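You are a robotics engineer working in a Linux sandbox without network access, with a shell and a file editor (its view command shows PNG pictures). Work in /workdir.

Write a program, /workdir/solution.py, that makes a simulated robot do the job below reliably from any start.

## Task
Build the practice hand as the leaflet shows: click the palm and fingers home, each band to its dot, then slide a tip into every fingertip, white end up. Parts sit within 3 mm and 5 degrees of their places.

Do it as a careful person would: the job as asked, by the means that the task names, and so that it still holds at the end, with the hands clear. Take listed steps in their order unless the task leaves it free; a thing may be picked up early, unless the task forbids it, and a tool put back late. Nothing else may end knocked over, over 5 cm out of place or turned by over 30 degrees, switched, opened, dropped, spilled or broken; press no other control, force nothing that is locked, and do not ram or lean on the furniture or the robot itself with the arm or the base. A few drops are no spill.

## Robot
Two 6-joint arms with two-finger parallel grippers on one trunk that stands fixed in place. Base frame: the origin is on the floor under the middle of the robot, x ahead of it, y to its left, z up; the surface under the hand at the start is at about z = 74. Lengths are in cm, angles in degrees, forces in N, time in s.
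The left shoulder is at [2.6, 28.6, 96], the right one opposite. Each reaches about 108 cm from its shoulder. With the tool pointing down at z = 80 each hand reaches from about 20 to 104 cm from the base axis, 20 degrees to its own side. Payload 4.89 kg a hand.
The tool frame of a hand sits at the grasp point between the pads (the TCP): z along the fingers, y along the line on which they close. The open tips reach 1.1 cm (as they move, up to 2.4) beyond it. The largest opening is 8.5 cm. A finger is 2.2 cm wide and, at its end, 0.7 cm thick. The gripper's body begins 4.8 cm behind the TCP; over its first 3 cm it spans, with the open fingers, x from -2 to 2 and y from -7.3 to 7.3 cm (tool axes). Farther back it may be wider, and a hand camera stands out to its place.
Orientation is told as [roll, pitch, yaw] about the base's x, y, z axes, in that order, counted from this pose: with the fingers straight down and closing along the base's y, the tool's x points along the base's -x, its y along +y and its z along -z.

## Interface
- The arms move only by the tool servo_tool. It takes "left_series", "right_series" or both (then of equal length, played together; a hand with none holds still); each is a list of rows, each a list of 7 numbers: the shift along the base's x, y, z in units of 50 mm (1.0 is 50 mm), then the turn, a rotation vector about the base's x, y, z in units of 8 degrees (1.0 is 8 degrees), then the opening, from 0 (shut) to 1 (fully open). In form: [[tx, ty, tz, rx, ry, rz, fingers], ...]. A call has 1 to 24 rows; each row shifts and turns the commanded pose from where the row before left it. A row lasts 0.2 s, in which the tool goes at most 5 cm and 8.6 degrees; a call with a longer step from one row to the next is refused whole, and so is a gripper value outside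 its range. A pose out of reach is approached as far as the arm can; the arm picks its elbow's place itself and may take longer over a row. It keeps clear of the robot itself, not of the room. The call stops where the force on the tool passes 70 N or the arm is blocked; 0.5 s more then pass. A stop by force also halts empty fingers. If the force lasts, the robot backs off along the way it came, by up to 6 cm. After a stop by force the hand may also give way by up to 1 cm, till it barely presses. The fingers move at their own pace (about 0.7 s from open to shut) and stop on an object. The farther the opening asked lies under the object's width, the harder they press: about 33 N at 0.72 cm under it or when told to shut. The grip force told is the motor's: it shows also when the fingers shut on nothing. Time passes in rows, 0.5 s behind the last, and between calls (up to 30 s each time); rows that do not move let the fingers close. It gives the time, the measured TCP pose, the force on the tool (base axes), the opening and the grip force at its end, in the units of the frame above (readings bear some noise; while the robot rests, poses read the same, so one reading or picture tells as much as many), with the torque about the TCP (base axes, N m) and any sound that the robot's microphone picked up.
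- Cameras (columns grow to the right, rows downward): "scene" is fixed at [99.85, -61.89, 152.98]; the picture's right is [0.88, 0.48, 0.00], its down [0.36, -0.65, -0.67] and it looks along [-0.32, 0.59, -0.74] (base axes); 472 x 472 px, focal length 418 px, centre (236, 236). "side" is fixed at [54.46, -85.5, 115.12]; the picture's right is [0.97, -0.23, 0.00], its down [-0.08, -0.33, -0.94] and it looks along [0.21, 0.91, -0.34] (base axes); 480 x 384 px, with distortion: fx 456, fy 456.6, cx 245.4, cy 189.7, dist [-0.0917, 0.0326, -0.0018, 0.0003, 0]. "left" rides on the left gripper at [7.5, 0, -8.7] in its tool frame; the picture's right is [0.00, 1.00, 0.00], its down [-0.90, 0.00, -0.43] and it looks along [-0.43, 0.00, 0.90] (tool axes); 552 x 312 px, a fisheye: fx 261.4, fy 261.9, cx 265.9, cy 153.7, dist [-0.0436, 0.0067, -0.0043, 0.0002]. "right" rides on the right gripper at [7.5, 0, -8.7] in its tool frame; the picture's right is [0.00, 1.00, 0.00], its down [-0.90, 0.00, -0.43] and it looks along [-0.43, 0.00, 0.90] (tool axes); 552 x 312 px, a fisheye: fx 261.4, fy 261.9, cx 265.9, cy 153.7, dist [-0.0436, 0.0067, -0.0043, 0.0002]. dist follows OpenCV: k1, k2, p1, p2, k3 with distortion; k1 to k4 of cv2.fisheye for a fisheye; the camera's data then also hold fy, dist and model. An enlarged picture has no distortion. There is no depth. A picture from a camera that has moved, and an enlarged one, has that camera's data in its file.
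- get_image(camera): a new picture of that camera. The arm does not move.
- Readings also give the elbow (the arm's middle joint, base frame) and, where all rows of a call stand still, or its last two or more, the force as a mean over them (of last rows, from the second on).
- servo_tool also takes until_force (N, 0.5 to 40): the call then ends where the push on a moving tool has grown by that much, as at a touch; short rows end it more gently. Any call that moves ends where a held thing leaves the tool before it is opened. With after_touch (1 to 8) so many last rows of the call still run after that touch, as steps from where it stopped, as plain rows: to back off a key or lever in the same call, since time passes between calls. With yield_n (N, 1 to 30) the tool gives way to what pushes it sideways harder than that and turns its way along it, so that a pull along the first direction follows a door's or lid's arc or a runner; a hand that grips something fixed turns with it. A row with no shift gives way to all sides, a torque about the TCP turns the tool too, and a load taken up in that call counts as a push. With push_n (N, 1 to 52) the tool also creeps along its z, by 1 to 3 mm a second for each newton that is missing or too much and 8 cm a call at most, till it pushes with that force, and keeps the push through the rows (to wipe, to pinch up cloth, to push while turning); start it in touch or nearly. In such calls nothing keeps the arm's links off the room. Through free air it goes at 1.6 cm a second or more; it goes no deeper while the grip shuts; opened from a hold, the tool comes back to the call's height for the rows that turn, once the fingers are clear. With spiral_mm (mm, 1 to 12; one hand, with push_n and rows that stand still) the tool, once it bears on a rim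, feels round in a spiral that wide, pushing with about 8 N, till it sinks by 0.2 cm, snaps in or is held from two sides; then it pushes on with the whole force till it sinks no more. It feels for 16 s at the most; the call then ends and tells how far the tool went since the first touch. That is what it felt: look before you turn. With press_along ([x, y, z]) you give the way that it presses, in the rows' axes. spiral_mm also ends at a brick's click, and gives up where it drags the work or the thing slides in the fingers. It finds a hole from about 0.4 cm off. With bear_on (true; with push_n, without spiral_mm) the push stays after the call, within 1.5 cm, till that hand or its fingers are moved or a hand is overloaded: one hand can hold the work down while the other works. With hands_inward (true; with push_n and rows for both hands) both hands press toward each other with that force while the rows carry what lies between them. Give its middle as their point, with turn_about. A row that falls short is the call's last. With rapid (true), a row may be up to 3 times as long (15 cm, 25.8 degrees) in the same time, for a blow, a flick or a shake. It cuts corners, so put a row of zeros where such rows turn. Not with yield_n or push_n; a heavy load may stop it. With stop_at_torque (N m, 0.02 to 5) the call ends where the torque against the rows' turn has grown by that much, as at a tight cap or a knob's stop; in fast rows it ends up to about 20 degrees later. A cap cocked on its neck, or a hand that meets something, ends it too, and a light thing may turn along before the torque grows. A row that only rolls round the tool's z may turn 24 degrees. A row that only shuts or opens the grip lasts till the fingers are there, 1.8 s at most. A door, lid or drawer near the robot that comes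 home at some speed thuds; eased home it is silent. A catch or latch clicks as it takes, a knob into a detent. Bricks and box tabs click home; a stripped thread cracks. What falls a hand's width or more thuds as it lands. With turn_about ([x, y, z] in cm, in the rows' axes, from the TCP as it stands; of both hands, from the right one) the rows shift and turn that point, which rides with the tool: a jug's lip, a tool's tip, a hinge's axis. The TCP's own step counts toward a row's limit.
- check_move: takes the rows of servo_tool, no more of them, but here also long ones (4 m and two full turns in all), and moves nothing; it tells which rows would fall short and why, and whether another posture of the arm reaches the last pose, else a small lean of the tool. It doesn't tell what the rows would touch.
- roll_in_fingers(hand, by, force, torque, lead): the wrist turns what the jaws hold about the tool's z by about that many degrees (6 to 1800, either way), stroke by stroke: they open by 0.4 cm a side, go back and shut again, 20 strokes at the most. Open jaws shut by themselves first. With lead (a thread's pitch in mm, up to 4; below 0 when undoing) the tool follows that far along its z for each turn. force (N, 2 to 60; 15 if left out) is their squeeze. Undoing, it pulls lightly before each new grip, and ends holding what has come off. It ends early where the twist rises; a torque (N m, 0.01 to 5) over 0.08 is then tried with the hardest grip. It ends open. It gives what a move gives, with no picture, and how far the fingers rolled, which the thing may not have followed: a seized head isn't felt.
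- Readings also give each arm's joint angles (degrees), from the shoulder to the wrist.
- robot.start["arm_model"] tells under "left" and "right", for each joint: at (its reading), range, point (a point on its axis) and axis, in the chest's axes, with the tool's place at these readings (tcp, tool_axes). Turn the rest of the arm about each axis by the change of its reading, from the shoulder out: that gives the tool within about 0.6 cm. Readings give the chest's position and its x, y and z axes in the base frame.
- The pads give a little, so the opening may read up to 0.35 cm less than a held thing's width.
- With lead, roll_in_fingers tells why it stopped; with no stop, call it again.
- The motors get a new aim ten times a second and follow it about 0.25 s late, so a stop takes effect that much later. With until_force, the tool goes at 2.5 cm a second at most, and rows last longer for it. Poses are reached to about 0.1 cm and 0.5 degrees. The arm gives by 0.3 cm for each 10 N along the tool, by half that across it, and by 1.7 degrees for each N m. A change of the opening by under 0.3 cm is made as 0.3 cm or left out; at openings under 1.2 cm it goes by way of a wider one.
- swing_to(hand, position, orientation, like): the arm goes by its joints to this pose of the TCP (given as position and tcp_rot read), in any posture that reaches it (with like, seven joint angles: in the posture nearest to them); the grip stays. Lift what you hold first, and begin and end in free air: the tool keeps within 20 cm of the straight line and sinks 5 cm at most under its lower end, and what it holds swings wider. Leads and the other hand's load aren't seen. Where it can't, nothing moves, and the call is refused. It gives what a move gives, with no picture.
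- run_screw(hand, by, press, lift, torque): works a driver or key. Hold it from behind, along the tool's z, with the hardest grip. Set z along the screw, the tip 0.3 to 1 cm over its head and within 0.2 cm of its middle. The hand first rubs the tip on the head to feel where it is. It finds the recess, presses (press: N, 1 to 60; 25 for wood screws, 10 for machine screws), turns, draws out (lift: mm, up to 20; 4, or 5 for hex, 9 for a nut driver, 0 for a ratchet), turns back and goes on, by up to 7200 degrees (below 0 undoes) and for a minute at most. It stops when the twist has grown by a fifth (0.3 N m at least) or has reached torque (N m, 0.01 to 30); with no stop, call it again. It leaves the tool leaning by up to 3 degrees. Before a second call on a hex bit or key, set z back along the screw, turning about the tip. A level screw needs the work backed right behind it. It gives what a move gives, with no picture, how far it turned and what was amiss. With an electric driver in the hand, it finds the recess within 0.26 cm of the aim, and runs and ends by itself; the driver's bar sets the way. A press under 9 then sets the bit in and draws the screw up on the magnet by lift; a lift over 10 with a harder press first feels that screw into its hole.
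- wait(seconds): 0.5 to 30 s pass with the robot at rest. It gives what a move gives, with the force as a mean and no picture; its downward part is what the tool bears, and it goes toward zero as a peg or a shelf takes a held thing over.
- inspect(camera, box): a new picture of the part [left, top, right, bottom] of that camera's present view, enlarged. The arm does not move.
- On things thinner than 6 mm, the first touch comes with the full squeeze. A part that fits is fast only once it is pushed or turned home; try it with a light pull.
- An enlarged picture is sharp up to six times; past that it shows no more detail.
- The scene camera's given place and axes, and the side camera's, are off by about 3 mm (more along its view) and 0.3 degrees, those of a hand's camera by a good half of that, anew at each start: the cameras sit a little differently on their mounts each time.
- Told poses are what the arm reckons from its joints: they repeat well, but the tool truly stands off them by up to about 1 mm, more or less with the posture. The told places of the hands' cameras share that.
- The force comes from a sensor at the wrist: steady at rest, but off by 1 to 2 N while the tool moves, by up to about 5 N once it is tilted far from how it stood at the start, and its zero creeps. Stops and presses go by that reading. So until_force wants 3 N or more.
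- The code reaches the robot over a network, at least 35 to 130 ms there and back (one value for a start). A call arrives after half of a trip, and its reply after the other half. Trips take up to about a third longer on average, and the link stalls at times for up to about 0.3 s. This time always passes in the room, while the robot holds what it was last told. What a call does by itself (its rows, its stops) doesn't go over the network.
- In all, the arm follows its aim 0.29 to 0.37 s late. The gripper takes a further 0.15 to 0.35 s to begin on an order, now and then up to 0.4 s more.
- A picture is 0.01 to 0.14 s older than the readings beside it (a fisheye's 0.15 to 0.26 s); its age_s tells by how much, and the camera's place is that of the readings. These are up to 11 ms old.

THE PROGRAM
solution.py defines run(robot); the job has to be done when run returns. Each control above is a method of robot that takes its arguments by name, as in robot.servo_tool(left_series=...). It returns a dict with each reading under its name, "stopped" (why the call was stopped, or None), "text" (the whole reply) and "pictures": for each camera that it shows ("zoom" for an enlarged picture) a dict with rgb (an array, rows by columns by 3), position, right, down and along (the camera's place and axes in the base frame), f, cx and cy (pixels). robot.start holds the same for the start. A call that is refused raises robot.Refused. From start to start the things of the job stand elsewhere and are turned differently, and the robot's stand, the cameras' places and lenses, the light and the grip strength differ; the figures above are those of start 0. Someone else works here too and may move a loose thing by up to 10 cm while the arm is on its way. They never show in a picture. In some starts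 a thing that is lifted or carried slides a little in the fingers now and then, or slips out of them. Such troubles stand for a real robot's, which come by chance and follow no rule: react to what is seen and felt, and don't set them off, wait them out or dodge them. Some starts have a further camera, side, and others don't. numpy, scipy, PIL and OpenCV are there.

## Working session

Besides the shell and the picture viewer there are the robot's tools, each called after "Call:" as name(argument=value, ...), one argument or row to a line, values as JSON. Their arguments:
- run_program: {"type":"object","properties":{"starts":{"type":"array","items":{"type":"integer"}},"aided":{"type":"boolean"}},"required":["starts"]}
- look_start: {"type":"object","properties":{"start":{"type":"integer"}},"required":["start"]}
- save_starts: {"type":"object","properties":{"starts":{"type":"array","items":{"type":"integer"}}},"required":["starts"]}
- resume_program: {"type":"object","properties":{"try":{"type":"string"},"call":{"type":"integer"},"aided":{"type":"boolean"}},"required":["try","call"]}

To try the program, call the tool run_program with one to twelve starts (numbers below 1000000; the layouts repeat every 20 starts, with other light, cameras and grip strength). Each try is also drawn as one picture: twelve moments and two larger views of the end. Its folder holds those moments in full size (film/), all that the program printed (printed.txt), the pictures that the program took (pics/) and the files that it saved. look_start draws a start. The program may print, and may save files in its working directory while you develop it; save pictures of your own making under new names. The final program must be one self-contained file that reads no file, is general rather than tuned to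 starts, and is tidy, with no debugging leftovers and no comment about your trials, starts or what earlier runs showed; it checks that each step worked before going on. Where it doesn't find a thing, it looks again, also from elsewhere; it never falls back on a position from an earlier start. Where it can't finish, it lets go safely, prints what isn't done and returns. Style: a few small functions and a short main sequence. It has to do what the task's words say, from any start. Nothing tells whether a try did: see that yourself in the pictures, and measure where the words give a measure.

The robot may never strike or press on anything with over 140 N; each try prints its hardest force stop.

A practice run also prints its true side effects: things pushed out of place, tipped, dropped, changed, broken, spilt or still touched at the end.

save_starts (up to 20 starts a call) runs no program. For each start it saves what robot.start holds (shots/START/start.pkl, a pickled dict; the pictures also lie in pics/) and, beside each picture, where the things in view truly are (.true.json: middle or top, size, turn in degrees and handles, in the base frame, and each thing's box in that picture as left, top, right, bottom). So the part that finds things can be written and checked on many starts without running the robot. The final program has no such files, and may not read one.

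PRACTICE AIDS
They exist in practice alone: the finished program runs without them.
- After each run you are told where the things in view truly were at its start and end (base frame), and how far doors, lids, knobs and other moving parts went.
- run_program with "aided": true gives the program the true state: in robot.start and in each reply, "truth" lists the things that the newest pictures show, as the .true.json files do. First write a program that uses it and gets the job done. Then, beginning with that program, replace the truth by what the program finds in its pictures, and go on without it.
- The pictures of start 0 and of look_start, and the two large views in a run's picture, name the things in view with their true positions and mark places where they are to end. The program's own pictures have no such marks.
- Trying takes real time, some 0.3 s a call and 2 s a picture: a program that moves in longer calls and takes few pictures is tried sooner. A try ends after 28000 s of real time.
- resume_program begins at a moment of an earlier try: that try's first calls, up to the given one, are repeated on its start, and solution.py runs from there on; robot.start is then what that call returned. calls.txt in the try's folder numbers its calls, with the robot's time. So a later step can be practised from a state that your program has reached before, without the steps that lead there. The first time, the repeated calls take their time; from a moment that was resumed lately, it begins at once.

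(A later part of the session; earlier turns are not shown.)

```bash
cd /workdir/dev && cat p4_bench.py p5_look.py
```

```text
# ---------------------------------------------------------------- the bench: what stands where, and moving among it

BERTH = 2.5  # how far a travelling hand stays from things
WALL_SIDE, WALL_BACK, TABLE_FRONT = 59.5, 55.5, -23.0  # from the stand
LEAFLET = np.mgrid[0:12:2, -26:26:2, 0:28:2].reshape(3, -1).T @ [X, Y, Z + X / 4]  # the space that it may take up, leaning back


class Bench:
    def __init__(self, robot):
        self.left, self.right = Arm(robot, "left"), Arm(robot, "right")
        self.places = {}  # the poses of the things that are known and not in a hand
        self.built = {}  # the parts that are in place, each with the name of what it sits on
        self.depth = 18.0  # how far behind the stand the leaflet begins at the earliest

    @property
    def centre(self):
        return self.places["stand"][:3, 3]

    def other(self, arm):
        return self.right if arm is self.left else self.left

    def obstacles(self, arm=None, but=()):
        """Points on all known things; for an arm, also on the other hand."""
        points = [apply(T, shape_of(name).skin) for name, T in self.places.items() if name not in but]
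        points.append(LEAFLET + self.centre + self.depth * X if "stand" in self.places else np.zeros((0, 3)))
        if arm:
            points.append(apply(self.other(arm).tool, box_points(self.other(arm).boxes(), 7).reshape(-1, 3)))
        return np.concatenate(points)

    def room(self, boxes, T, points):
        """How far boxes at pose T stay from the points, the table and the walls."""
        corners = apply(T, box_points(boxes)).reshape(-1, 3)
        walls = (self.centre[:2] + [WALL_BACK, WALL_SIDE] - corners[:, :2]).min() if "stand" in self.places else 5
        return min(box_gap(boxes, T, points), corners[:, 2].min() - TABLE, walls)

    def reaches(self, arm, T):
        """Whether an arm can take a pose with its wrist off the wall, the table and the things."""
        joints = arm.posture(T)
        if joints is None:
            return False
        wrist = arm.chain(joints)[1][3:5]
        if wrist[:, 2].min() < TABLE + 12 or "stand" in self.places and wrist[:, 1].max() > self.centre[1] + WALL_SIDE - 6.2:
            return False
        return wrist[:, 2].min() > TABLE + 35 or np.linalg.norm(self.obstacles()[::5, None] - wrist, axis=2).min(initial=99) > 9

    def apart(self, arm, T, other_tool=None):
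        """Whether an arm at a pose stays clear of the other arm."""
        other = self.other(arm)
        own, joints = arm.posture(T), other.joints if other_tool is None else other.posture(other_tool)
        return np.linalg.norm(arm.spine(own)[:, None] - other.spine(joints), axis=2).min() > 18

    def route(self, arm, target, pace):
        """The legs of a way to a pose: up, across and down, as high as the things in between ask. Where the arm cannot
        reach so high, the way begins or ends nearer to the robot."""
        boxes, points = arm.boxes(), self.obstacles(arm)
        out, into = (min(0.5, self.room(boxes, T, points)) for T in (arm.tool, target))
        wanted, needed = np.array([out, out, BERTH, into, into]), np.minimum([out, out, min(out, into), into, into], 0.3)
        best = -np.inf, None
        for backs, rise in itertools.product(itertools.product((0, 8), repeat=2), range(0, 36, 3)):
            height = min(arm.tool[2, 3], target[2, 3]) + rise
            first, last = ([T, shift(-back, 0, 0) @ T, shift(-back, 0, max(0, height - T[2, 3])) @ T]
                           for T, back in zip((arm.tool, target), backs))
            if all(np.allclose(T, stops[0]) or self.reaches(arm, T) for stops in (first, last) for T in stops[1:]):
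                stops = first + last[::-1]
                legs = [[] if np.allclose(a, b) else arm.line(a, b, pace / 2) for a, b in zip(stops, stops[1:])]
                rooms = np.array([min((self.room(boxes, T, points) for T in leg), default=BERTH) for leg in legs])
                if (rooms > needed - 0.15).all() and (rooms - wanted).min() > best[0] + 0.1:
                    best = (rooms - wanted).min(), legs
            if best[0] > -0.15:
                break
        if best[1] is None:
            raise Trouble(f"the {arm.side} hand has no free way")
        return best[1]

    def go(self, arm, target):
        way = [T for leg in self.route(arm, target, 2.5 if arm.holds else 4.0) if leg for T in [*leg[1:-1:2], leg[-1], leg[-1]]][:-1]
        stopped = way and arm.follow(way)
        step, spin = gap(arm.tool, target)
        if stopped or size(step) > 1 or size(spin) > 4:
            raise Trouble(f"the {arm.side} hand did not get to its place ({stopped or 'it fell short'})")

    def park(self, arm):
        """Take a hand off to its own side; with a part in it, it stays over the table."""
        place = shift(self.centre + [-8, 20 * arm.outward, 24]) @ DOWN if arm.holds else arm.parking
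        if size(gap(arm.tool, place)[0]) > 3:
            self.go(arm, place)

    def view(self, arm, point, width):
        """A picture from where a hand is."""
        picture = arm.picture(point, width)
        blinds = [corners for a in (self.left, self.right) for corners in apply(a.tool, box_points(hand_boxes(a.opening)[:9]))
                  if size(corners.mean(0) - picture["position"]) < size(point - picture["position"]) + 2]
        return View(picture, shift(arm.bias) @ camera_pose(picture) @ arm.lens_error, arm.cast).without(blinds)

    def aim(self, arm, point, distance, wish, others=(), used=()):
        """Let a hand's camera see a point from the nearest new direction (bearing, lean) to a wish that it can take."""
        directions = [d for d in itertools.product(range(-150, 151, 15), (8, 14, 25, 35, 45, 55, 65))
                      if all(angle(sight(*d), sight(*old)) > 12 for old in used)]
        directions.sort(key=lambda d: angle(sight(*d), sight(*wish)) + 0.2 * abs(d[0] - wish[0]))
        points = self.obstacles(arm)
        for hiding, direction in itertools.product((others, ()), directions[:70]):
            T = arm.viewpoint(point, *direction, distance)
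            if (visible(point + np.outer([-0.6, 0, 0.6], Y), T @ arm.mount, hiding).all() and self.reaches(arm, T)
                    and self.apart(arm, T) and self.room(arm.boxes(), T, points) > 2):
                self.go(arm, T)
                arm.rest()
                return direction
        return None

    def look(self, arm, point, width, distance, wishes, others=()):
        """A picture for each wished direction that a hand can come near to."""
        views, used = [], []
        for wish in wishes:
            direction = self.aim(arm, point, distance, wish, others, used)
            if direction:
                views.append(self.view(arm, point, width))
                used.append(direction)
        if not views:
            raise Trouble(f"the {arm.side} hand cannot look there")
        return views


# ---------------------------------------------------------------- finding things

UPRIGHT, FACE_UP, FACE_DOWN = np.eye(4), turn(Y, 90), turn(Y, -90)
TIPS = [f"tip {n}" for n in range(1, 6)]
PARTS = ["palm", "cuff", *FINGERS, *TIPS]
ON_TABLE = (1, 1, 0.1, 0.2, 0.2, 10)  # the spread of a fit for a thing that stands flat
RACKS = {"left": (-5.48, 2.4), "right": (0.05, 1.0)}  # x and z of the seats on each board


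def recognise(shape, starts, views, others=(), twists=(0,), spread=(1.0, 15.0), coarse=COARSE):
    """The best fit from several first guesses, each also twisted about its own axis; gives the pose and its merit."""
    results = []
    for T in starts:
        T = fit(shape, T, views, coarse, spread, by_colour=True)[0]
        results += [fit(shape, T @ turn(Z, twist), views, FINE, spread) for twist in twists]
    if not results:
        return None, 0.0
    T = max(results, key=lambda r: r[1] * colour_match(shape, r[0], views)[0])[0]
    T, share = fit(shape, T, views, FINE[2:], spread, others)
    return T, share * min(1.0, colour_shares(shape, T, views, others).min() / 0.25)


def around(point, radius):
    return point[0] - radius, point[0] + radius, point[1] - radius, point[1] + radius


def within(area, T):
    return area[0] < T[0, 3] < area[1] and area[2] < T[1, 3] < area[3]


def twists_of(name):
    """The turns about its own axis that leave a part's outline much the same."""
    return range(0, 360, 30) if name in FINGERS else (0, 180) if name == "cuff" else (0,)


def nearby(bench, name, T):
    """The known things that may hide a part at pose T."""
    return [(shape_of(n), place) for n, place in bench.places.items()
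            if n != name and size(apply(place, shape_of(n).middle) - T[:3, 3]) < shape_of(n).radius + 10]


def seats(bench, name):
    """The poses in its rack that a part may have."""
    side = "right" if name in TIPS else "left"
    if name in ("cuff", "palm") or side + " board" not in bench.places:
        return []
    taken = [T[:3, 3] for n, T in bench.places.items() if n != name and n in (*FINGERS, *TIPS)]
    slots = [bench.places[side + " board"] @ shift(RACKS[side][0], y, RACKS[side][1]) for y in range(-10, 11, 5)]
    return [T for T in slots if all(size(T[:3, 3] - place) > 1 for place in taken)]


def seat_of(bench, name, T):
    """The seat in which a part at pose T stands, or None."""
    return next((seat for seat in seats(bench, name) if size(gap(T, seat)[0]) < 1.2 and angle(T[:3, 2], Z) < 20), None)


def search(bench, name, views, area):
    """Where in an area the views show a loose part; gives the pose and its merit.
    It is sought in its rack, then lying as it mostly does, then fallen any way onto the table or what stands there."""
    shape, found = shape_of(name), [(None, 0.0)]
    slots = [(colour_match(shape, T, views, nearby(bench, name, T))[0], T) for T in seats(bench, name) if within(area, T)]
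    found += [recognise(shape, [T], views, nearby(bench, name, T), spread=(0.15, 2.0), coarse=()) for T in best_of(slots, 2)]
    known = [(shape_of(n), T) for n, T in bench.places.items() if n != name and n in PARTS]
    views = [view.without([apply(T, s.corners + 0.25 * unit(s.corners - s.middle)) for s, T in known]) for view in views]
    usual = [UPRIGHT, FACE_UP, FACE_DOWN] if name in ("cuff", "palm") else [FACE_UP]
    rolls = range(0, 1 if name in FINGERS else 360 if name == "palm" else 180, 45)
    odd = [turn(Y, lean) @ turn(Z, roll) for lean in np.arange(0, 181, 22.5) for roll in rolls if lean % 180 or not roll]
    for tilts, level, options in [(usual, 0.4, {}), (odd, 0, dict(rise=2.4, step=max(0.5, shape.radius / 7)))]:
        if max(merit for _, merit in found) < 0.55:
            starts = guesses(shape, [resting(shape, tilt, TABLE + level) for tilt in tilts], views, area, 3 if name in FINGERS else 8, **options)
            if starts:
                found.append(recognise(shape, starts, views, nearby(bench, name, starts[0]), twists_of(name)))
    return max(found, key=lambda f: f[1])


def disc_on_mat(views, area):
    """The upright pose in an area at which the views best show a round thing of the stand's size with the mat all round it."""
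    grid = np.mgrid[area[0]:area[1]:0.5, area[2]:area[3]:0.5, TABLE:TABLE + 1].reshape(3, -1).T
    inner, outer = (sum(np.nan_to_num(view.read("mat", grid[:, None] + ring), nan=0.5).sum(1) for view in views)
                    for ring in (oval(5.5, 5.5, 1.6), oval(7.3, 7.3, 0.8)))
    return shift(grid[(outer - inner).argmax()])


def calibrate(bench, arm):
    """Learn from the stand how a hand's camera sits on its mount; tells whether the stand showed as it should.
    The left arm's readings settle where the stand is, and the right arm's are brought in line."""
    bench.park(bench.other(arm))
    wishes = [(0, 14), (-75 * arm.outward, 14), (75 * arm.outward, 14), (-45 * arm.outward, 45)]
    views = bench.look(arm, bench.centre + 3 * Z, 13, 25, wishes)
    T, told = bench.places["stand"], views[0].pose
    for _ in range(2):  # which way the stand faces shows clearly only once the views agree
        T, _ = recognise(SHAPES["stand"], [T], views, twists=range(0, 360, 15), spread=ON_TABLE)
        T, share = fit(SHAPES["stand"], T, views, (0.5, 0.35) + FINE, ON_TABLE, calibrate=True)
    if share < 0.6 or arm is bench.right and size(bench.centre - T[:3, 3]) > 0.6:
        return False
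    arm.lens_error = arm.lens_error @ inverse(told) @ views[0].pose
    if arm is bench.left:
        bench.places["stand"] = T
    else:
        arm.bias += bench.centre - T[:3, 3]
        arm.rest()
    return True


def find_stand(bench):
    for spot in [(68, 5), (60, 5), (68, -15), (68, 25)]:
        bench.park(bench.right)
        views = bench.look(bench.left, np.r_[spot, TABLE], 62, 46, [(0, 14)])
        T, merit = recognise(SHAPES["stand"], [disc_on_mat(views, around(spot, 28))], views, twists=range(0, 360, 45), spread=ON_TABLE)
        if merit > 0.4:
            bench.places["stand"] = T
            if calibrate(bench, bench.left) and calibrate(bench, bench.right):
                return
    raise Trouble("the stand is not to be seen")


def find_board(shape, views, spot):
    """The pose of a board near a spot and its merit; a fit with only the long edges right is tried further along them."""
    starts = guesses(shape, [shift(0, 0, TABLE)], views, around(spot, 16), 4, yaws=range(-48, 49, 6), step=1)
    flat = (3, 3, 0.1, 0.2, 0.2, 10)
    T, merit = recognise(shape, starts, views, spread=flat, coarse=(4, 3, 2, 1.5, 1, 0.6))
    if T is None:
        return T, merit
    starts = [T @ shift(x, y, 0) for x, y in [(0, 0), (-2, 0), (2, 0), (0, -2), (0, 2), (0, -4), (0, 4), (0, -6), (0, 6)]]
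    return recognise(shape, starts, views, spread=flat, coarse=(1.5, 1, 0.6))


def survey(bench, side, wanted, again=0):
    """Look over the left (1), middle (0) or right (-1) of the table; note anew the wanted parts and those known there."""
    arm, spot = bench.right if side < 0 else bench.left, bench.centre + [-3 if side else -6, 30 * side, 1]
    bench.park(bench.other(arm))
    views = bench.look(arm, spot, 50, 42, [(-30 * arm.outward, 8 + 20 * again), (60 * arm.outward, 25 - 10 * again), (20 * again, 42)])
    arm.cast = np.median([colour_cast(view.image) for view in views], 0)
    for view in views:
        view.cast = arm.cast
    if side:
        T, merit = find_board(SHAPES[arm.side + " board"], views, spot)
        if merit > 0.45:
            bench.places[arm.side + " board"] = T
            views += [bench.view(arm, apply(T, [RACKS[arm.side][0], y, 4]), 16) for y in (-6, 6)]
    area = np.clip(around(spot, 27), *(np.repeat(bench.centre[:2] + limit, 2) for limit in ([TABLE_FRONT, -WALL_SIDE], [24, WALL_SIDE])))
    known = [n for n in PARTS if n in bench.places and n not in bench.built and within(around(spot, 20), bench.places[n])]
    for name in {*known, *wanted}:
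        bench.places.pop(name, None)
    for name in [n for n in PARTS if n in known or n in wanted]:
        T, merit = search(bench, name, views, area)
        if merit > 0.4:
            bench.places[name] = T


def close_views(bench, point, width, distance, others=(), front=None):
    """Pictures of a point by the nearer hand: from all round, or from about the front of a racked part."""
    arm = bench.left if point[1] > bench.centre[1] - 8 else bench.right
    bench.park(bench.other(arm))
    wishes = ([(-40 * arm.outward, 35), (100 * arm.outward, 35), (20 * arm.outward, 8)] if front is None
              else [(front, 45), (front + 70 * arm.outward, 25)])
    return bench.look(arm, point, width, distance, wishes, others)


def comb(bench, name, spot):
    """Look closely over a piece of the table, and note a part if it seems to be there."""
    T, merit = search(bench, name, close_views(bench, spot, 30, 32), around(spot, 13))
    if merit > 0.3:
        bench.places[name] = T


def levelled(T, seat):
    """A tip's pose set right by what bears it, since pictures tell little of a thin plate's lean:
    it stands square in its slot, or lies flat or on its edge."""
    if seat is not None:
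        return pose(seat[:3, :3], [*apply(T, 1.5 * Z)[:2], seat[2, 3]])
    roll = (heading(T[2]) + 45) % 90 - 45
    return T @ turn(Z, roll) if abs(T[2, 2]) < 0.5 and abs(roll) < 25 else T


def examine(bench, name):
    """Look closely where a part was seen; tells whether it is there, and notes its exact pose."""
    shape, T = shape_of(name), bench.places[name]
    middle, others, racked = apply(T, shape.middle), nearby(bench, name, T), seat_of(bench, name, T) is not None
    views = close_views(bench, middle, 2 * shape.radius + 2, 27, others, heading(T[:3, 0]) if racked else None)
    T, merit = recognise(shape, [T], views, others, (0,) if racked else twists_of(name), (0.3, 4.0), ())
    if merit < 0.62:
        T, merit = max([(T, merit), search(bench, name, views, around(middle, 5))], key=lambda f: f[1])
    if merit < 0.55 - 0.1 * racked or racked and seat_of(bench, name, T) is None:
        del bench.places[name]
        return False
    if name == "cuff":  # its faces differ only by the lead-in of the hole
        T = recognise(shape, [T, T @ shift(0, 0, 2.2) @ turn(X, 180)], views, others, spread=(0.3, 4.0), coarse=())[0]
    bench.places[name] = levelled(T, seat_of(bench, name, T)) if name in TIPS else T
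    if abs(middle[1] - bench.centre[1]) < 28:
        bench.depth = max(bench.depth, apply(T, shape.corners)[:, 0].max() + 3 - bench.centre[0])
    return True


def find(bench, name):
    """Make sure where a loose part is: look where it was, then over the whole table, then closely piece by piece."""
    first = -1 if name in TIPS else 1
    wide = [functools.partial(survey, bench, side, [name], again) for again in (0, 1) for side in (first, 0, -first)]
    close = [functools.partial(comb, bench, name, bench.centre + [x, first * y, 1]) for y in (20, 40, 0, -20, -40) for x in (-12, 12)]
    for look in [lambda: None, *wide[:3], *close, *wide[3:]]:
        look()
        if name in bench.places and examine(bench, name):
            return
    raise Trouble("it is not to be seen")


def follow_stand(bench, arm):
    """See whether the stand has been moved, and move along all that is built on it."""
    shape, old, flat = SHAPES["stand"], bench.places["stand"], (1, 1, 0.02, 0.02, 0.02, 10)
    views = bench.look(arm, bench.centre + Z, 36, 40, [(-20 * arm.outward, 35), (-70 * arm.outward, 35)])
    for start in (old, pose(old[:3, :3], [*disc_on_mat(views, around(bench.centre, 13))[:2, 3], old[2, 3]])):
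        built = [(shape_of(name), start @ inverse(old) @ bench.places[name]) for name in bench.built]
        T, merit = recognise(shape, [start], views, built, range(-30, 31, 10), flat)
        if merit > (0.45 if size(gap(old, T)[0]) > 0.25 else 0.25):
            break
    else:
        raise Trouble("the stand is not to be seen")
    if size(gap(old, T)[0]) > 0.25:
        if "palm" in bench.built:  # it hides the post, and tells the turn better than the disc
            palm = inverse(old) @ bench.places["palm"]
            T = recognise(SHAPES["palm"], [T @ palm], views, twists=range(-30, 31, 10), spread=flat, coarse=())[0] @ inverse(palm)
        for name in ("stand", *bench.built):
            bench.places[name] = T @ inverse(old) @ bench.places[name]
```

```bash
cd /workdir/dev && cat p6_grip.py p3_arm.py
```

```text
# ---------------------------------------------------------------- grips

Grip = collections.namedtuple("Grip", "tool width opening cost builds")  # tool: its pose in the part's frame
STANDOFF, AHEAD = 5.0, 6.0  # how far from a part an open hand looks at it, and how far before its place a part is looked at


def grip_family(frames, width, depths, builds, cost=0.0, tilts=(0,), slides=(0,), margins=(1.4, 0.7)):
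    """Grips round frames (z the way in, y the way that the jaws close, the origin between the pads), each both ways round."""
    for (frame, extra), depth, tilt, slide, margin, flip in itertools.product(frames, depths, tilts, slides, margins, (0, 180)):
        tool = frame @ turn(Y, tilt) @ shift(slide, 0, depth - pad_reach(width)) @ turn(Z, flip)
        penalty = cost + extra + 0.25 * abs(depths[0] - depth) + 0.004 * abs(tilt) + 0.1 * abs(slide) + 0.1 * (margins[0] - margin)
        yield Grip(tool, width, min(WIDEST, width + margin), penalty, builds)


@functools.cache
def grips_of(name):
    """The grips that fit on a part. Those from above, by its front and back, can build it in."""
    def above(z, y=0.0):
        return shift(0, y, z) @ turn(Z, 90) @ DOWN

    def beside(z, roll):
        return shift(0, 0, z) @ turn(Z, roll) @ turn(Y, 90)

    if name == "cuff":
        grips = [*grip_family([(beside(1.1, roll) @ turn(Z, 90), 0) for roll in range(0, 360, 90)], 2.2, (-0.5, -1.0), False)]
        for builds, frame in [(True, above(1.1)), (False, above(1.1) @ turn(X, 180))]:
            grips += grip_family([(frame, 0)], 4.6, (0.75, 0.4, 0.1), builds, tilts=(0, 20, -20), slides=(0, 0.5, -0.5))
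            grips += grip_family([(frame @ turn(Z, 90), 0.2)], 6.0, (0.75, 0.4, 0.1), builds, tilts=(0, 20, -20))
    elif name == "palm":
        wrist = [(beside(z, side + roll), 0.008 * abs(roll) + 0.5 * (0.1 - z)) for side in (0, 180) for roll in range(-30, 31, 10) for z in (0.1, -0.2)]
        grips = [*grip_family([(above(7.6, y), 0.1 * abs(y - 0.3)) for y in (0.3, -1.2, 1.8)], 2.9, (1.0,), True, tilts=(0, 20, -20), margins=(1.7, 1.0)),
                 *grip_family(wrist, 5.25, (1.0, 0.6, 0.3), False, tilts=(0, 20, -20), margins=(1.2, 0.6))]
    elif name in FINGERS:
        _, length, radius = FINGERS[name]
        rolls = range(0, 360, 10)
        grips = [*grip_family([(above(length - BED_LENGTH), 0)], 1.94 * radius, (1.7, 1.2), True, tilts=(0, 12, -12), slides=(0, 0.3, -0.3)),
                 *grip_family([(above(length - BED_LENGTH) @ turn(Z, roll), 0.3) for roll in range(30, 180, 30)], 1.94 * radius, (1.7,), False),
                 *grip_family([(beside(z, roll), 0.05 * (z - 1.2)) for roll in rolls for z in (1.2, 0.42 * length)], 2.04 * radius,
                              (0.7, 0.45, 0.25), False, tilts=(0, 25, -25)),
                 *grip_family([(shift(0, 0, -0.7) @ turn(Z, 90), 0.2)], PEG_KEY[2], (0.45,), False, margins=(1.4,))]
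        if length + 1.4 < WIDEST - 1:
            grips += grip_family([(beside(length / 2 - 0.7, roll) @ turn(Z, 90), 0) for roll in rolls], length + 1.37, (0.65,), False,
                                 slides=(0, 0.4, -0.4, 0.7, -0.7), margins=(1.4,))
    else:
        # lying flat, a tip is caught only by the corners of leaning pads; level pads ride up over it
        corners = [(beside(z, side) @ turn(Y, lean) @ shift(np.copysign(1.1, lean), 0, 0), 0.2 + 0.004 * abs(lean) + 0.1 * abs(z - 1.2))
                   for z in (0.6, 1.2, 1.8) for side in (0, 180) for lean in (20, -20, 35, -35)]
        grips = [*grip_family([(above(4.0), 0)], 0.17, (1.1, 0.8), True, tilts=(0, 10, -10, 20, -20), slides=(0, 0.35, -0.35), margins=(1.15,)),
                 *grip_family([(beside(1.0, side), 0) for side in (0, 180)], 1.1, (0.9,), False, margins=(1.2,)),
                 *grip_family([(beside(0.6, side), 0.1) for side in (90, 270)], 0.17, (0.25,), False, tilts=(0, 15, -15), margins=(1.15,)),
                 *grip_family(corners, 1.1, (0.3,), False, margins=(1.1, 0.5))]
    skin = shape_of(name).skin
    return [g for g in grips if box_gap(hand_boxes(g.opening), g.tool, skin) > 0.12 and box_gap(hand_boxes(g.width), g.tool, skin) > -0.16]


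def goal_of(bench, name):
    """Where a part belongs, the name of what it goes onto, and how deep it goes."""
    if name in ("cuff", "palm"):
        base, offset, depth = ("stand", (0, 0, 1.6), 4.6) if name == "cuff" else ("stand", (0, 0, 3.8), 2.4)
    elif name in FINGERS:
        base, offset, depth = "palm", SOCKETS[name], 1.4
    else:
        base = bench.built.get(name) or next(finger for finger in TIP_ORDER if finger not in bench.built.values())
        offset, depth = (NAIL_BED - SLOT_WIDTH / 2, 0, FINGERS[base][1] - BED_LENGTH - SLOT_DEPTH), SLOT_DEPTH
    return bench.places[base] @ shift(offset), base, depth


def mouth_of(bench, name):
    """A point just over the place where a part begins to go in."""
    goal, _, depth = goal_of(bench, name)
    return apply(goal, [0, 0, 0.6 + (0 if name in FINGERS else depth)])


def build_merit(bench, arm, name, tool, width, points, spare=1.0):
    """How well a hand can set a part in its place when it holds it so (tool: its pose in the part's frame); 0 if not at all.
    A plan asks for some spare room and reach, since the part never sits just as planned."""
    goal, _, depth = goal_of(bench, name)
    low, high, front = (goal @ shift(x, 0, z) @ tool for x, z in [(0, 0), (0, depth + 0.6), (-AHEAD, depth + 1.5)])
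    room = min(bench.room(hand_boxes(min(WIDEST, width + 1.1), width), T, points) for T in (low, high))
    if room <= 0.1 * spare or angle(tool[:3, 2], -Z) > 45 or not all(bench.reaches(arm, shift(spare, 0, spare) @ T) for T in (high, front)):
        return 0.0
    seen = visible(mouth_of(bench, name)[None], high @ arm.mount, nearby(bench, name, goal))[0]
    return min(room, 0.5) + 0.3 * seen + 0.1 * bench.reaches(arm, shift(0, 0, STANDOFF + 1) @ low)


def hands_apart(one, other):
    """How far two hands on the same part stay from each other; below 0 if the arms cannot bring them together so."""
    if not 60 < angle(one.tool[:3, 2], other.tool[:3, 2]) < 140:
        return -1.0
    points = apply(one.tool, box_points(hand_boxes(one.opening, one.width), 5).reshape(-1, 3))
    return box_gap(hand_boxes(other.opening, other.width), other.tool, points)


def ranked_grips(bench, arm, name, rooms):
    """An arm's grips on a part, given the room round each, with their merits: over 2 if the arm can build the part in
    with it, about 1 if the other hand can take over for that. The best come first."""
    grips, points = grips_of(name), bench.obstacles(but=[name])
    takeovers = [g for g in grips if g.builds and build_merit(bench, bench.other(arm), name, g.tool, g.width, points)]
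    ranked, passable = [], 0
    for merit, g in sorted(((min(room, 0.5) - g.cost, g) for g, room in zip(grips, rooms) if room > 0.1), key=lambda r: -r[0]):
        building = g.builds and build_merit(bench, arm, name, g.tool, g.width, points)
        if building:
            merit += 2 + building
        elif passable < 30 and any(hands_apart(g, other) > 0.3 for other in takeovers):
            merit, passable = merit + 0.8, passable + 1
        ranked.append((merit, g))
    return sorted(ranked, key=lambda r: -r[0])


def best_pick(bench, name):
    """The merit, arm and grip of the best way to pick a part up."""
    T, points = bench.places[name], bench.obstacles(but=[name])
    points = points[np.linalg.norm(points - T[:3, 3], axis=1) < 32]
    raised = shift(0, 0, 0.5 * (name in TIPS and angle(T[:3, 2], Z) > 60)) @ T
    rooms = [min(bench.room(hand_boxes(g.opening, g.width), raised @ g.tool @ shift(0, 0, -back), points) for back in (0, 2.5))
             if angle((T @ g.tool)[:3, 2], -Z) < 50 else -1 for g in grips_of(name)]
    choices = [(-9, None, None)]
    for arm in (bench.left, bench.right):
        crossing = max(0, arm.outward * (bench.centre[1] - T[1, 3]))
        usable = ((merit, g) for merit, g in ranked_grips(bench, arm, name, rooms)[:200]
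                  if all(bench.reaches(arm, T @ g.tool @ shift(0, 0, -back)) for back in (0, STANDOFF))
                  and bench.apart(arm, T @ g.tool, bench.other(arm).parking))
        for merit, g in itertools.islice(usable, 12):
            strain = 0.003 * angle((T @ g.tool)[:3, 2], -Z) + 0.0005 * abs(arm.posture(T @ g.tool)[5]) + 0.02 * crossing
            choices.append((merit - strain, arm, g))
    return max(choices, key=lambda c: c[0])


def ways_out(bench, skin, points, lengths):
    """Level steps of these lengths that would bring a part (points on it) into the open and nearer to the middle, the best first."""
    walls, scored = KDTree(points[points[:, 2] > skin[:, 2].min() + 0.4]), []
    for bearing in range(0, 360, 15):
        way = turn(Z, bearing)[:3, 0]
        crowding = [np.mean(np.maximum(1 - walls.query(skin[::3] + length * way)[0] / 3.5, 0) ** 2) for length in range(7)]
        for length in lengths:
            x, y, _ = skin.mean(0) + length * way - bench.centre
            if x > TABLE_FRONT + 4:
                scored.append((-crowding[length] - 2 * max(crowding[:length + 1]) - 0.003 * (2 * length + np.hypot(x + 12, y)), length * way))
    return best_of(scored, 50)


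def shoves(bench, name):
    """Ways (arm, pose of the shut hand, step) to shove a part into the open, the best first.
    The hand drags a tip by its top and pushes other parts from behind."""
    skin, points, boxes = apply(bench.places[name], shape_of(name).skin), bench.obstacles(but=[name]), hand_boxes(0)
    middle, points = skin.mean(0), points[np.linalg.norm(points - skin[0], axis=1) < 35]
    for step in ways_out(bench, skin, points, (1, 2) if name in TIPS else (2, 4, 6)):
        for lean, aside, yaw in itertools.product((0, 30), (0, 0.25, -0.25), range(0, 360, 30)):
            T = turn(Z, heading(step) + yaw) @ turn(Y, lean) @ DOWN @ shift(1.1 * (lean > 0), 0, -pad_reach(0))
            if name in TIPS:
                T = shift(apply(bench.places[name], [0, 0, 2 + 4 * aside]) + (0.1 + 0.45 * abs(bench.places[name][2, 1])) * Z) @ T
            else:
                T = shift(middle + aside * shape_of(name).radius * np.cross(Z, unit(step)) - 0.5 * (middle[2] - skin[:, 2].min()) * Z) @ T
                while box_gap(boxes, T, skin) < 0.3:
                    T = shift(-0.4 * unit(step)) @ T
                if box_gap(boxes[[0, 4]], shift(step / 2) @ T, skin) > 0:  # the pads would not get to it
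                    continue
            stops = [shift(0, 0, 3) @ T, T, shift(step / 2) @ T, shift(step) @ T]
            if all(bench.room(boxes, stop, points) > 0.05 + 0.1 * (name not in TIPS) for stop in stops):
                yield from ((arm, T, step) for arm in (bench.left, bench.right)[::1 if middle[1] > bench.centre[1] - 8 else -1]
                            if all(bench.reaches(arm, stop) for stop in stops) and bench.apart(arm, T, bench.other(arm).parking))


# ---------------------------------------------------------------- arms

JOINT_LIMITS = np.array([[-100, 100], [-60, 100], [14, 160], [-60, 265], [22, 158], [-172, 172]])
WIDEST, TABLE = 8.5, 74.0  # the jaws' largest opening, the table's height


class Trouble(Exception):
    """A step did not work."""


def pad_reach(opening):
    """How far the pads reach beyond the TCP."""
    return 2.33 - 1.25 * (max(opening - 0.6, 0) / 7.9) ** 2.2


def hand_boxes(opening, shut_to=None):
    """The gripper as boxes (low corner, high corner) in the tool frame, with what its pads sweep as they shut."""
    shut_to = opening if shut_to is None else shut_to
    side, end, far = opening / 2, pad_reach(opening), pad_reach(shut_to)
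    finger = np.array([[[-1.1, shut_to / 2, end - 3.75], [1.1, side + 0.7, far]],
                       [[-0.75, side + 0.7, end - 3.75], [0.75, side + 1.35, far - 0.6]],
                       [[-1.4, shut_to / 2 + 0.1, end - 5.3], [1.4, side + 3.1, far - 3.75]],
                       [[-1.85, side, end - 7], [1.85, min(side + 4.3, 7.3), far - 5.3]]])
    body = [[[-2, -4.1, -9.6], [2, 4.1, -4.8]], [[-1.85, -7.3, -9.6], [1.85, 7.3, end - 7]], [[-3.8, -3.8, -28], [3.8, 3.8, -9.6]],
            [[-5.2, -1.6, -12.3], [9.3, 1.6, -7.9]]]
    return np.r_[finger, np.sort(finger * [1, -1, 1], axis=1), body]


def box_points(boxes, steps=2):
    """A lattice of points through each box."""
    lattice = np.array(list(itertools.product(np.linspace(0, 1, steps), repeat=3)))
    return boxes[:, :1] + lattice * (boxes[:, 1:] - boxes[:, :1])


def box_gap(boxes, T, points):
    """How far the nearest of the points is from boxes at pose T (below 0: inside), 5 at the most."""
    local = apply(inverse(T), points)
    local = local[((local > boxes.min((0, 1)) - 5) & (local < boxes.max((0, 1)) + 5)).all(1)].T
    outside = np.maximum(boxes[:, 0, :, None] - local, local - boxes[:, 1, :, None]).max(1)
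    return float(outside.min(initial=5))


class Arm:
    def __init__(self, robot, side):
        self.robot, self.side = robot, side
        self.outward = 1 if side == "left" else -1
        model = robot.start["arm_model"][side]
        self.turning = [i for i, axis in enumerate(model["axis"]) if any(axis)]
        self.chest = pose(np.array(robot.start["chest axes"]).T, robot.start["chest position"])
        self.home, self.pivots, self.axes = (np.array(model[k])[self.turning] for k in ("at", "point", "axis"))
        self.home_tool = pose(np.array(model["tool_axes"]).T, model["tcp"])
        self.parking = shift(45, 42 * self.outward, TABLE + 29) @ DOWN
        self.bias = np.zeros(3)  # brings this arm's readings in line with the other's
        self.lens_error, self.cast = np.eye(4), np.ones(3)
        self.holds, self.in_hand, self.width = None, None, 0.0  # a part's name, its pose in the tool frame, its width there
        self.heard = ""
        self.note(robot.start)
        self.grip = self.opening
        self.lens = robot.start["pictures"][side]
        self.mount = inverse(self.tool) @ camera_pose(self.lens)

    def note(self, reply):
        rpy = Rotation.from_euler("xyz", reply[self.side + "_tcp_rot"], degrees=True)
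        self.tool = pose(rpy.as_matrix(), reply[self.side + "_position"] + self.bias) @ DOWN
        self.joints = np.array(reply[self.side + "_joint angles"])[self.turning]
        self.opening = reply[self.side + "_opening"]
        self.force = np.array(reply[self.side + "_ft_force"])
        self.heard += reply.get("text", "").partition("heard:")[2]
        self.reply = reply

    def chain(self, joints):
        """The tool's pose and each joint's place and axis at these joint angles."""
        T, places, axes = self.chest, [], []
        for change, pivot, axis in zip(np.radians(joints - self.home), self.pivots, self.axes):
            places.append(apply(T, pivot))
            axes.append(T[:3, :3] @ axis)
            R = cv2.Rodrigues(axis * change)[0]
            T = T @ pose(R, pivot - R @ pivot)
        return T @ self.home_tool, np.array(places), np.array(axes)

    def spine(self, joints):
        """Points along the forearm and the wrist."""
        T, places, _ = self.chain(joints)
        corners = [*places[2:5], apply(T, [0, 0, -24.2]), places[5]]
        return np.concatenate([np.linspace(a, b, int(size(b - a) / 3) + 2) for a, b in zip(corners, corners[1:])])

    def posture(self, target):
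        """Joint angles that give the target pose well within the joints' limits, or None."""
        joints = self.home.copy()
        for _ in range(50):
            T, places, axes = self.chain(joints)
            step, spin = gap(T, target)
            if size(step) < 0.02 and size(spin) < 0.05:
                joints[5] = (joints[5] + 180) % 360 - 180
                return joints if ((joints > JOINT_LIMITS[:, 0]) & (joints < JOINT_LIMITS[:, 1])).all() else None
            J = np.c_[np.radians(np.cross(axes, T[:3, 3] - places)), axes].T
            change = np.linalg.solve(J.T @ J + 1e-4 * np.eye(6), J.T @ np.r_[step, spin])
            joints[5] += change[5] / max(1, abs(change[5]) / 90)
            joints[:5] += change[:5] / max(1, abs(change[:5]).max() / 20)
        return None

    def line(self, start, target, pace):
        """Poses on the straight way between two poses; a wide turn goes the way that the joints allow."""
        step, spin = gap(start, target)
        ends = [self.posture(T) for T in (start, target)] if size(spin) > 30 else [None]
        by_joints = all(joints is not None for joints in ends)
        sweep = 1.3 * max(size(spin), abs(ends[1] - ends[0]).max()) if by_joints else size(spin)
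        way = []
        for part in np.linspace(0, 1, int(np.ceil(max(size(step) / pace, sweep / (2 * pace)))) + 1)[1:-1]:
            way.append(nudge(start, part * step, part * spin))
            if by_joints:
                way[-1][:3, :3] = self.chain(ends[0] + part * (ends[1] - ends[0]))[0][:3, :3]
        return way + [target]

    def row(self, step=(0, 0, 0), spin=(0, 0, 0)):
        return [*(np.array(step) / 5).tolist(), *(np.array(spin) / 8).tolist(), float(np.clip(self.grip / WIDEST, 0, 1))]

    def call(self, control, **arguments):
        try:
            return getattr(self.robot, control)(**arguments)
        except self.robot.Refused as refusal:
            raise Trouble(f"the robot refused: {refusal}") from refusal

    def play(self, rows, **options):
        """Run rows; tells why they were stopped, or None."""
        for i in range(0, len(rows), 24):
            self.note(self.call("servo_tool", **{self.side + "_series": rows[i:i + 24]}, **options))
            if self.reply["stopped"]:
                break
        return self.reply["stopped"]

    def follow(self, way, **options):
        """Go through these poses; a short last row lets the tool land exactly."""
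        way = [self.tool, *way]
        step, spin = gap(way[-1], way[-2])
        last = 1 / max(size(step) / 0.4, size(spin) / 1.5, 1)
        way[-1:-1] = [nudge(way[-1], last * step, last * spin)] if last < 0.6 else []
        return self.play([self.row(*gap(a, b)) for a, b in zip(way, way[1:])], **options)

    def move(self, target, pace=4.0, **options):
        return self.follow(self.line(self.tool, target, pace), **options)

        self.grip = opening
        self.play([self.row()] * 2)

    def rest(self):
        self.note(self.call("wait", seconds=0.5))

    def is_empty(self):
        return self.opening < self.grip + min((self.width - self.grip) / 2, 0.5)

    def boxes(self):
        """The gripper and what it holds."""
        if not self.holds:
            return hand_boxes(self.opening)
        corners = apply(self.in_hand, shape_of(self.holds).corners)
        return np.r_[hand_boxes(self.opening), [[corners.min(0), corners.max(0)]]]

    def load(self):
        """The shape of the held part; the rubber ones give in the grip."""
        shape, tool = shape_of(self.holds), inverse(self.in_hand)
        x, y, z = apply(self.in_hand, shape.skin).T
        between = y[(abs(x) < 1.1) & (abs(z - pad_reach(self.opening) + 1.9) < 1.9)]
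        if self.holds not in RUBBER or len(between) < 5:
            return shape
        return shape.squashed(tool[:3, 3], tool[:3, 1], np.clip((self.opening + 0.05) / np.ptp(between), 0.5, 1))

    def picture(self, point, width):
        """An enlarged picture of about this width round a point."""
        centre = apply(inverse(self.tool @ self.mount), [point])
        u, v = fisheye_pixels(self.lens, centre)[0]
        half = max(22, np.arctan(width / 2 / size(centre)) * self.lens["f"])
        rows, columns = self.lens["rgb"].shape[:2]
        box = np.clip([u - half, v - half, u + half, v + half], 0, [columns, rows] * 2).astype(int)
        if min(box[2:] - box[:2]) < 16:
            raise Trouble("the place to look at is out of the camera's view")
        return self.call("inspect", camera=self.side, box=box.tolist())["pictures"]["zoom"]

    def viewpoint(self, point, bearing, lean, distance):
        """The tool pose whose camera sees the point along a bearing, leaning from straight down."""
        T = turn(Z, bearing) @ turn(Y, 14 - lean) @ DOWN
        return pose(T[:3, :3], point - distance * sight(bearing, lean) - T[:3, :3] @ self.mount[:3, 3])


def sight(bearing, lean):
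    return -(turn(Z, bearing) @ turn(Y, -lean))[:3, 2]
```

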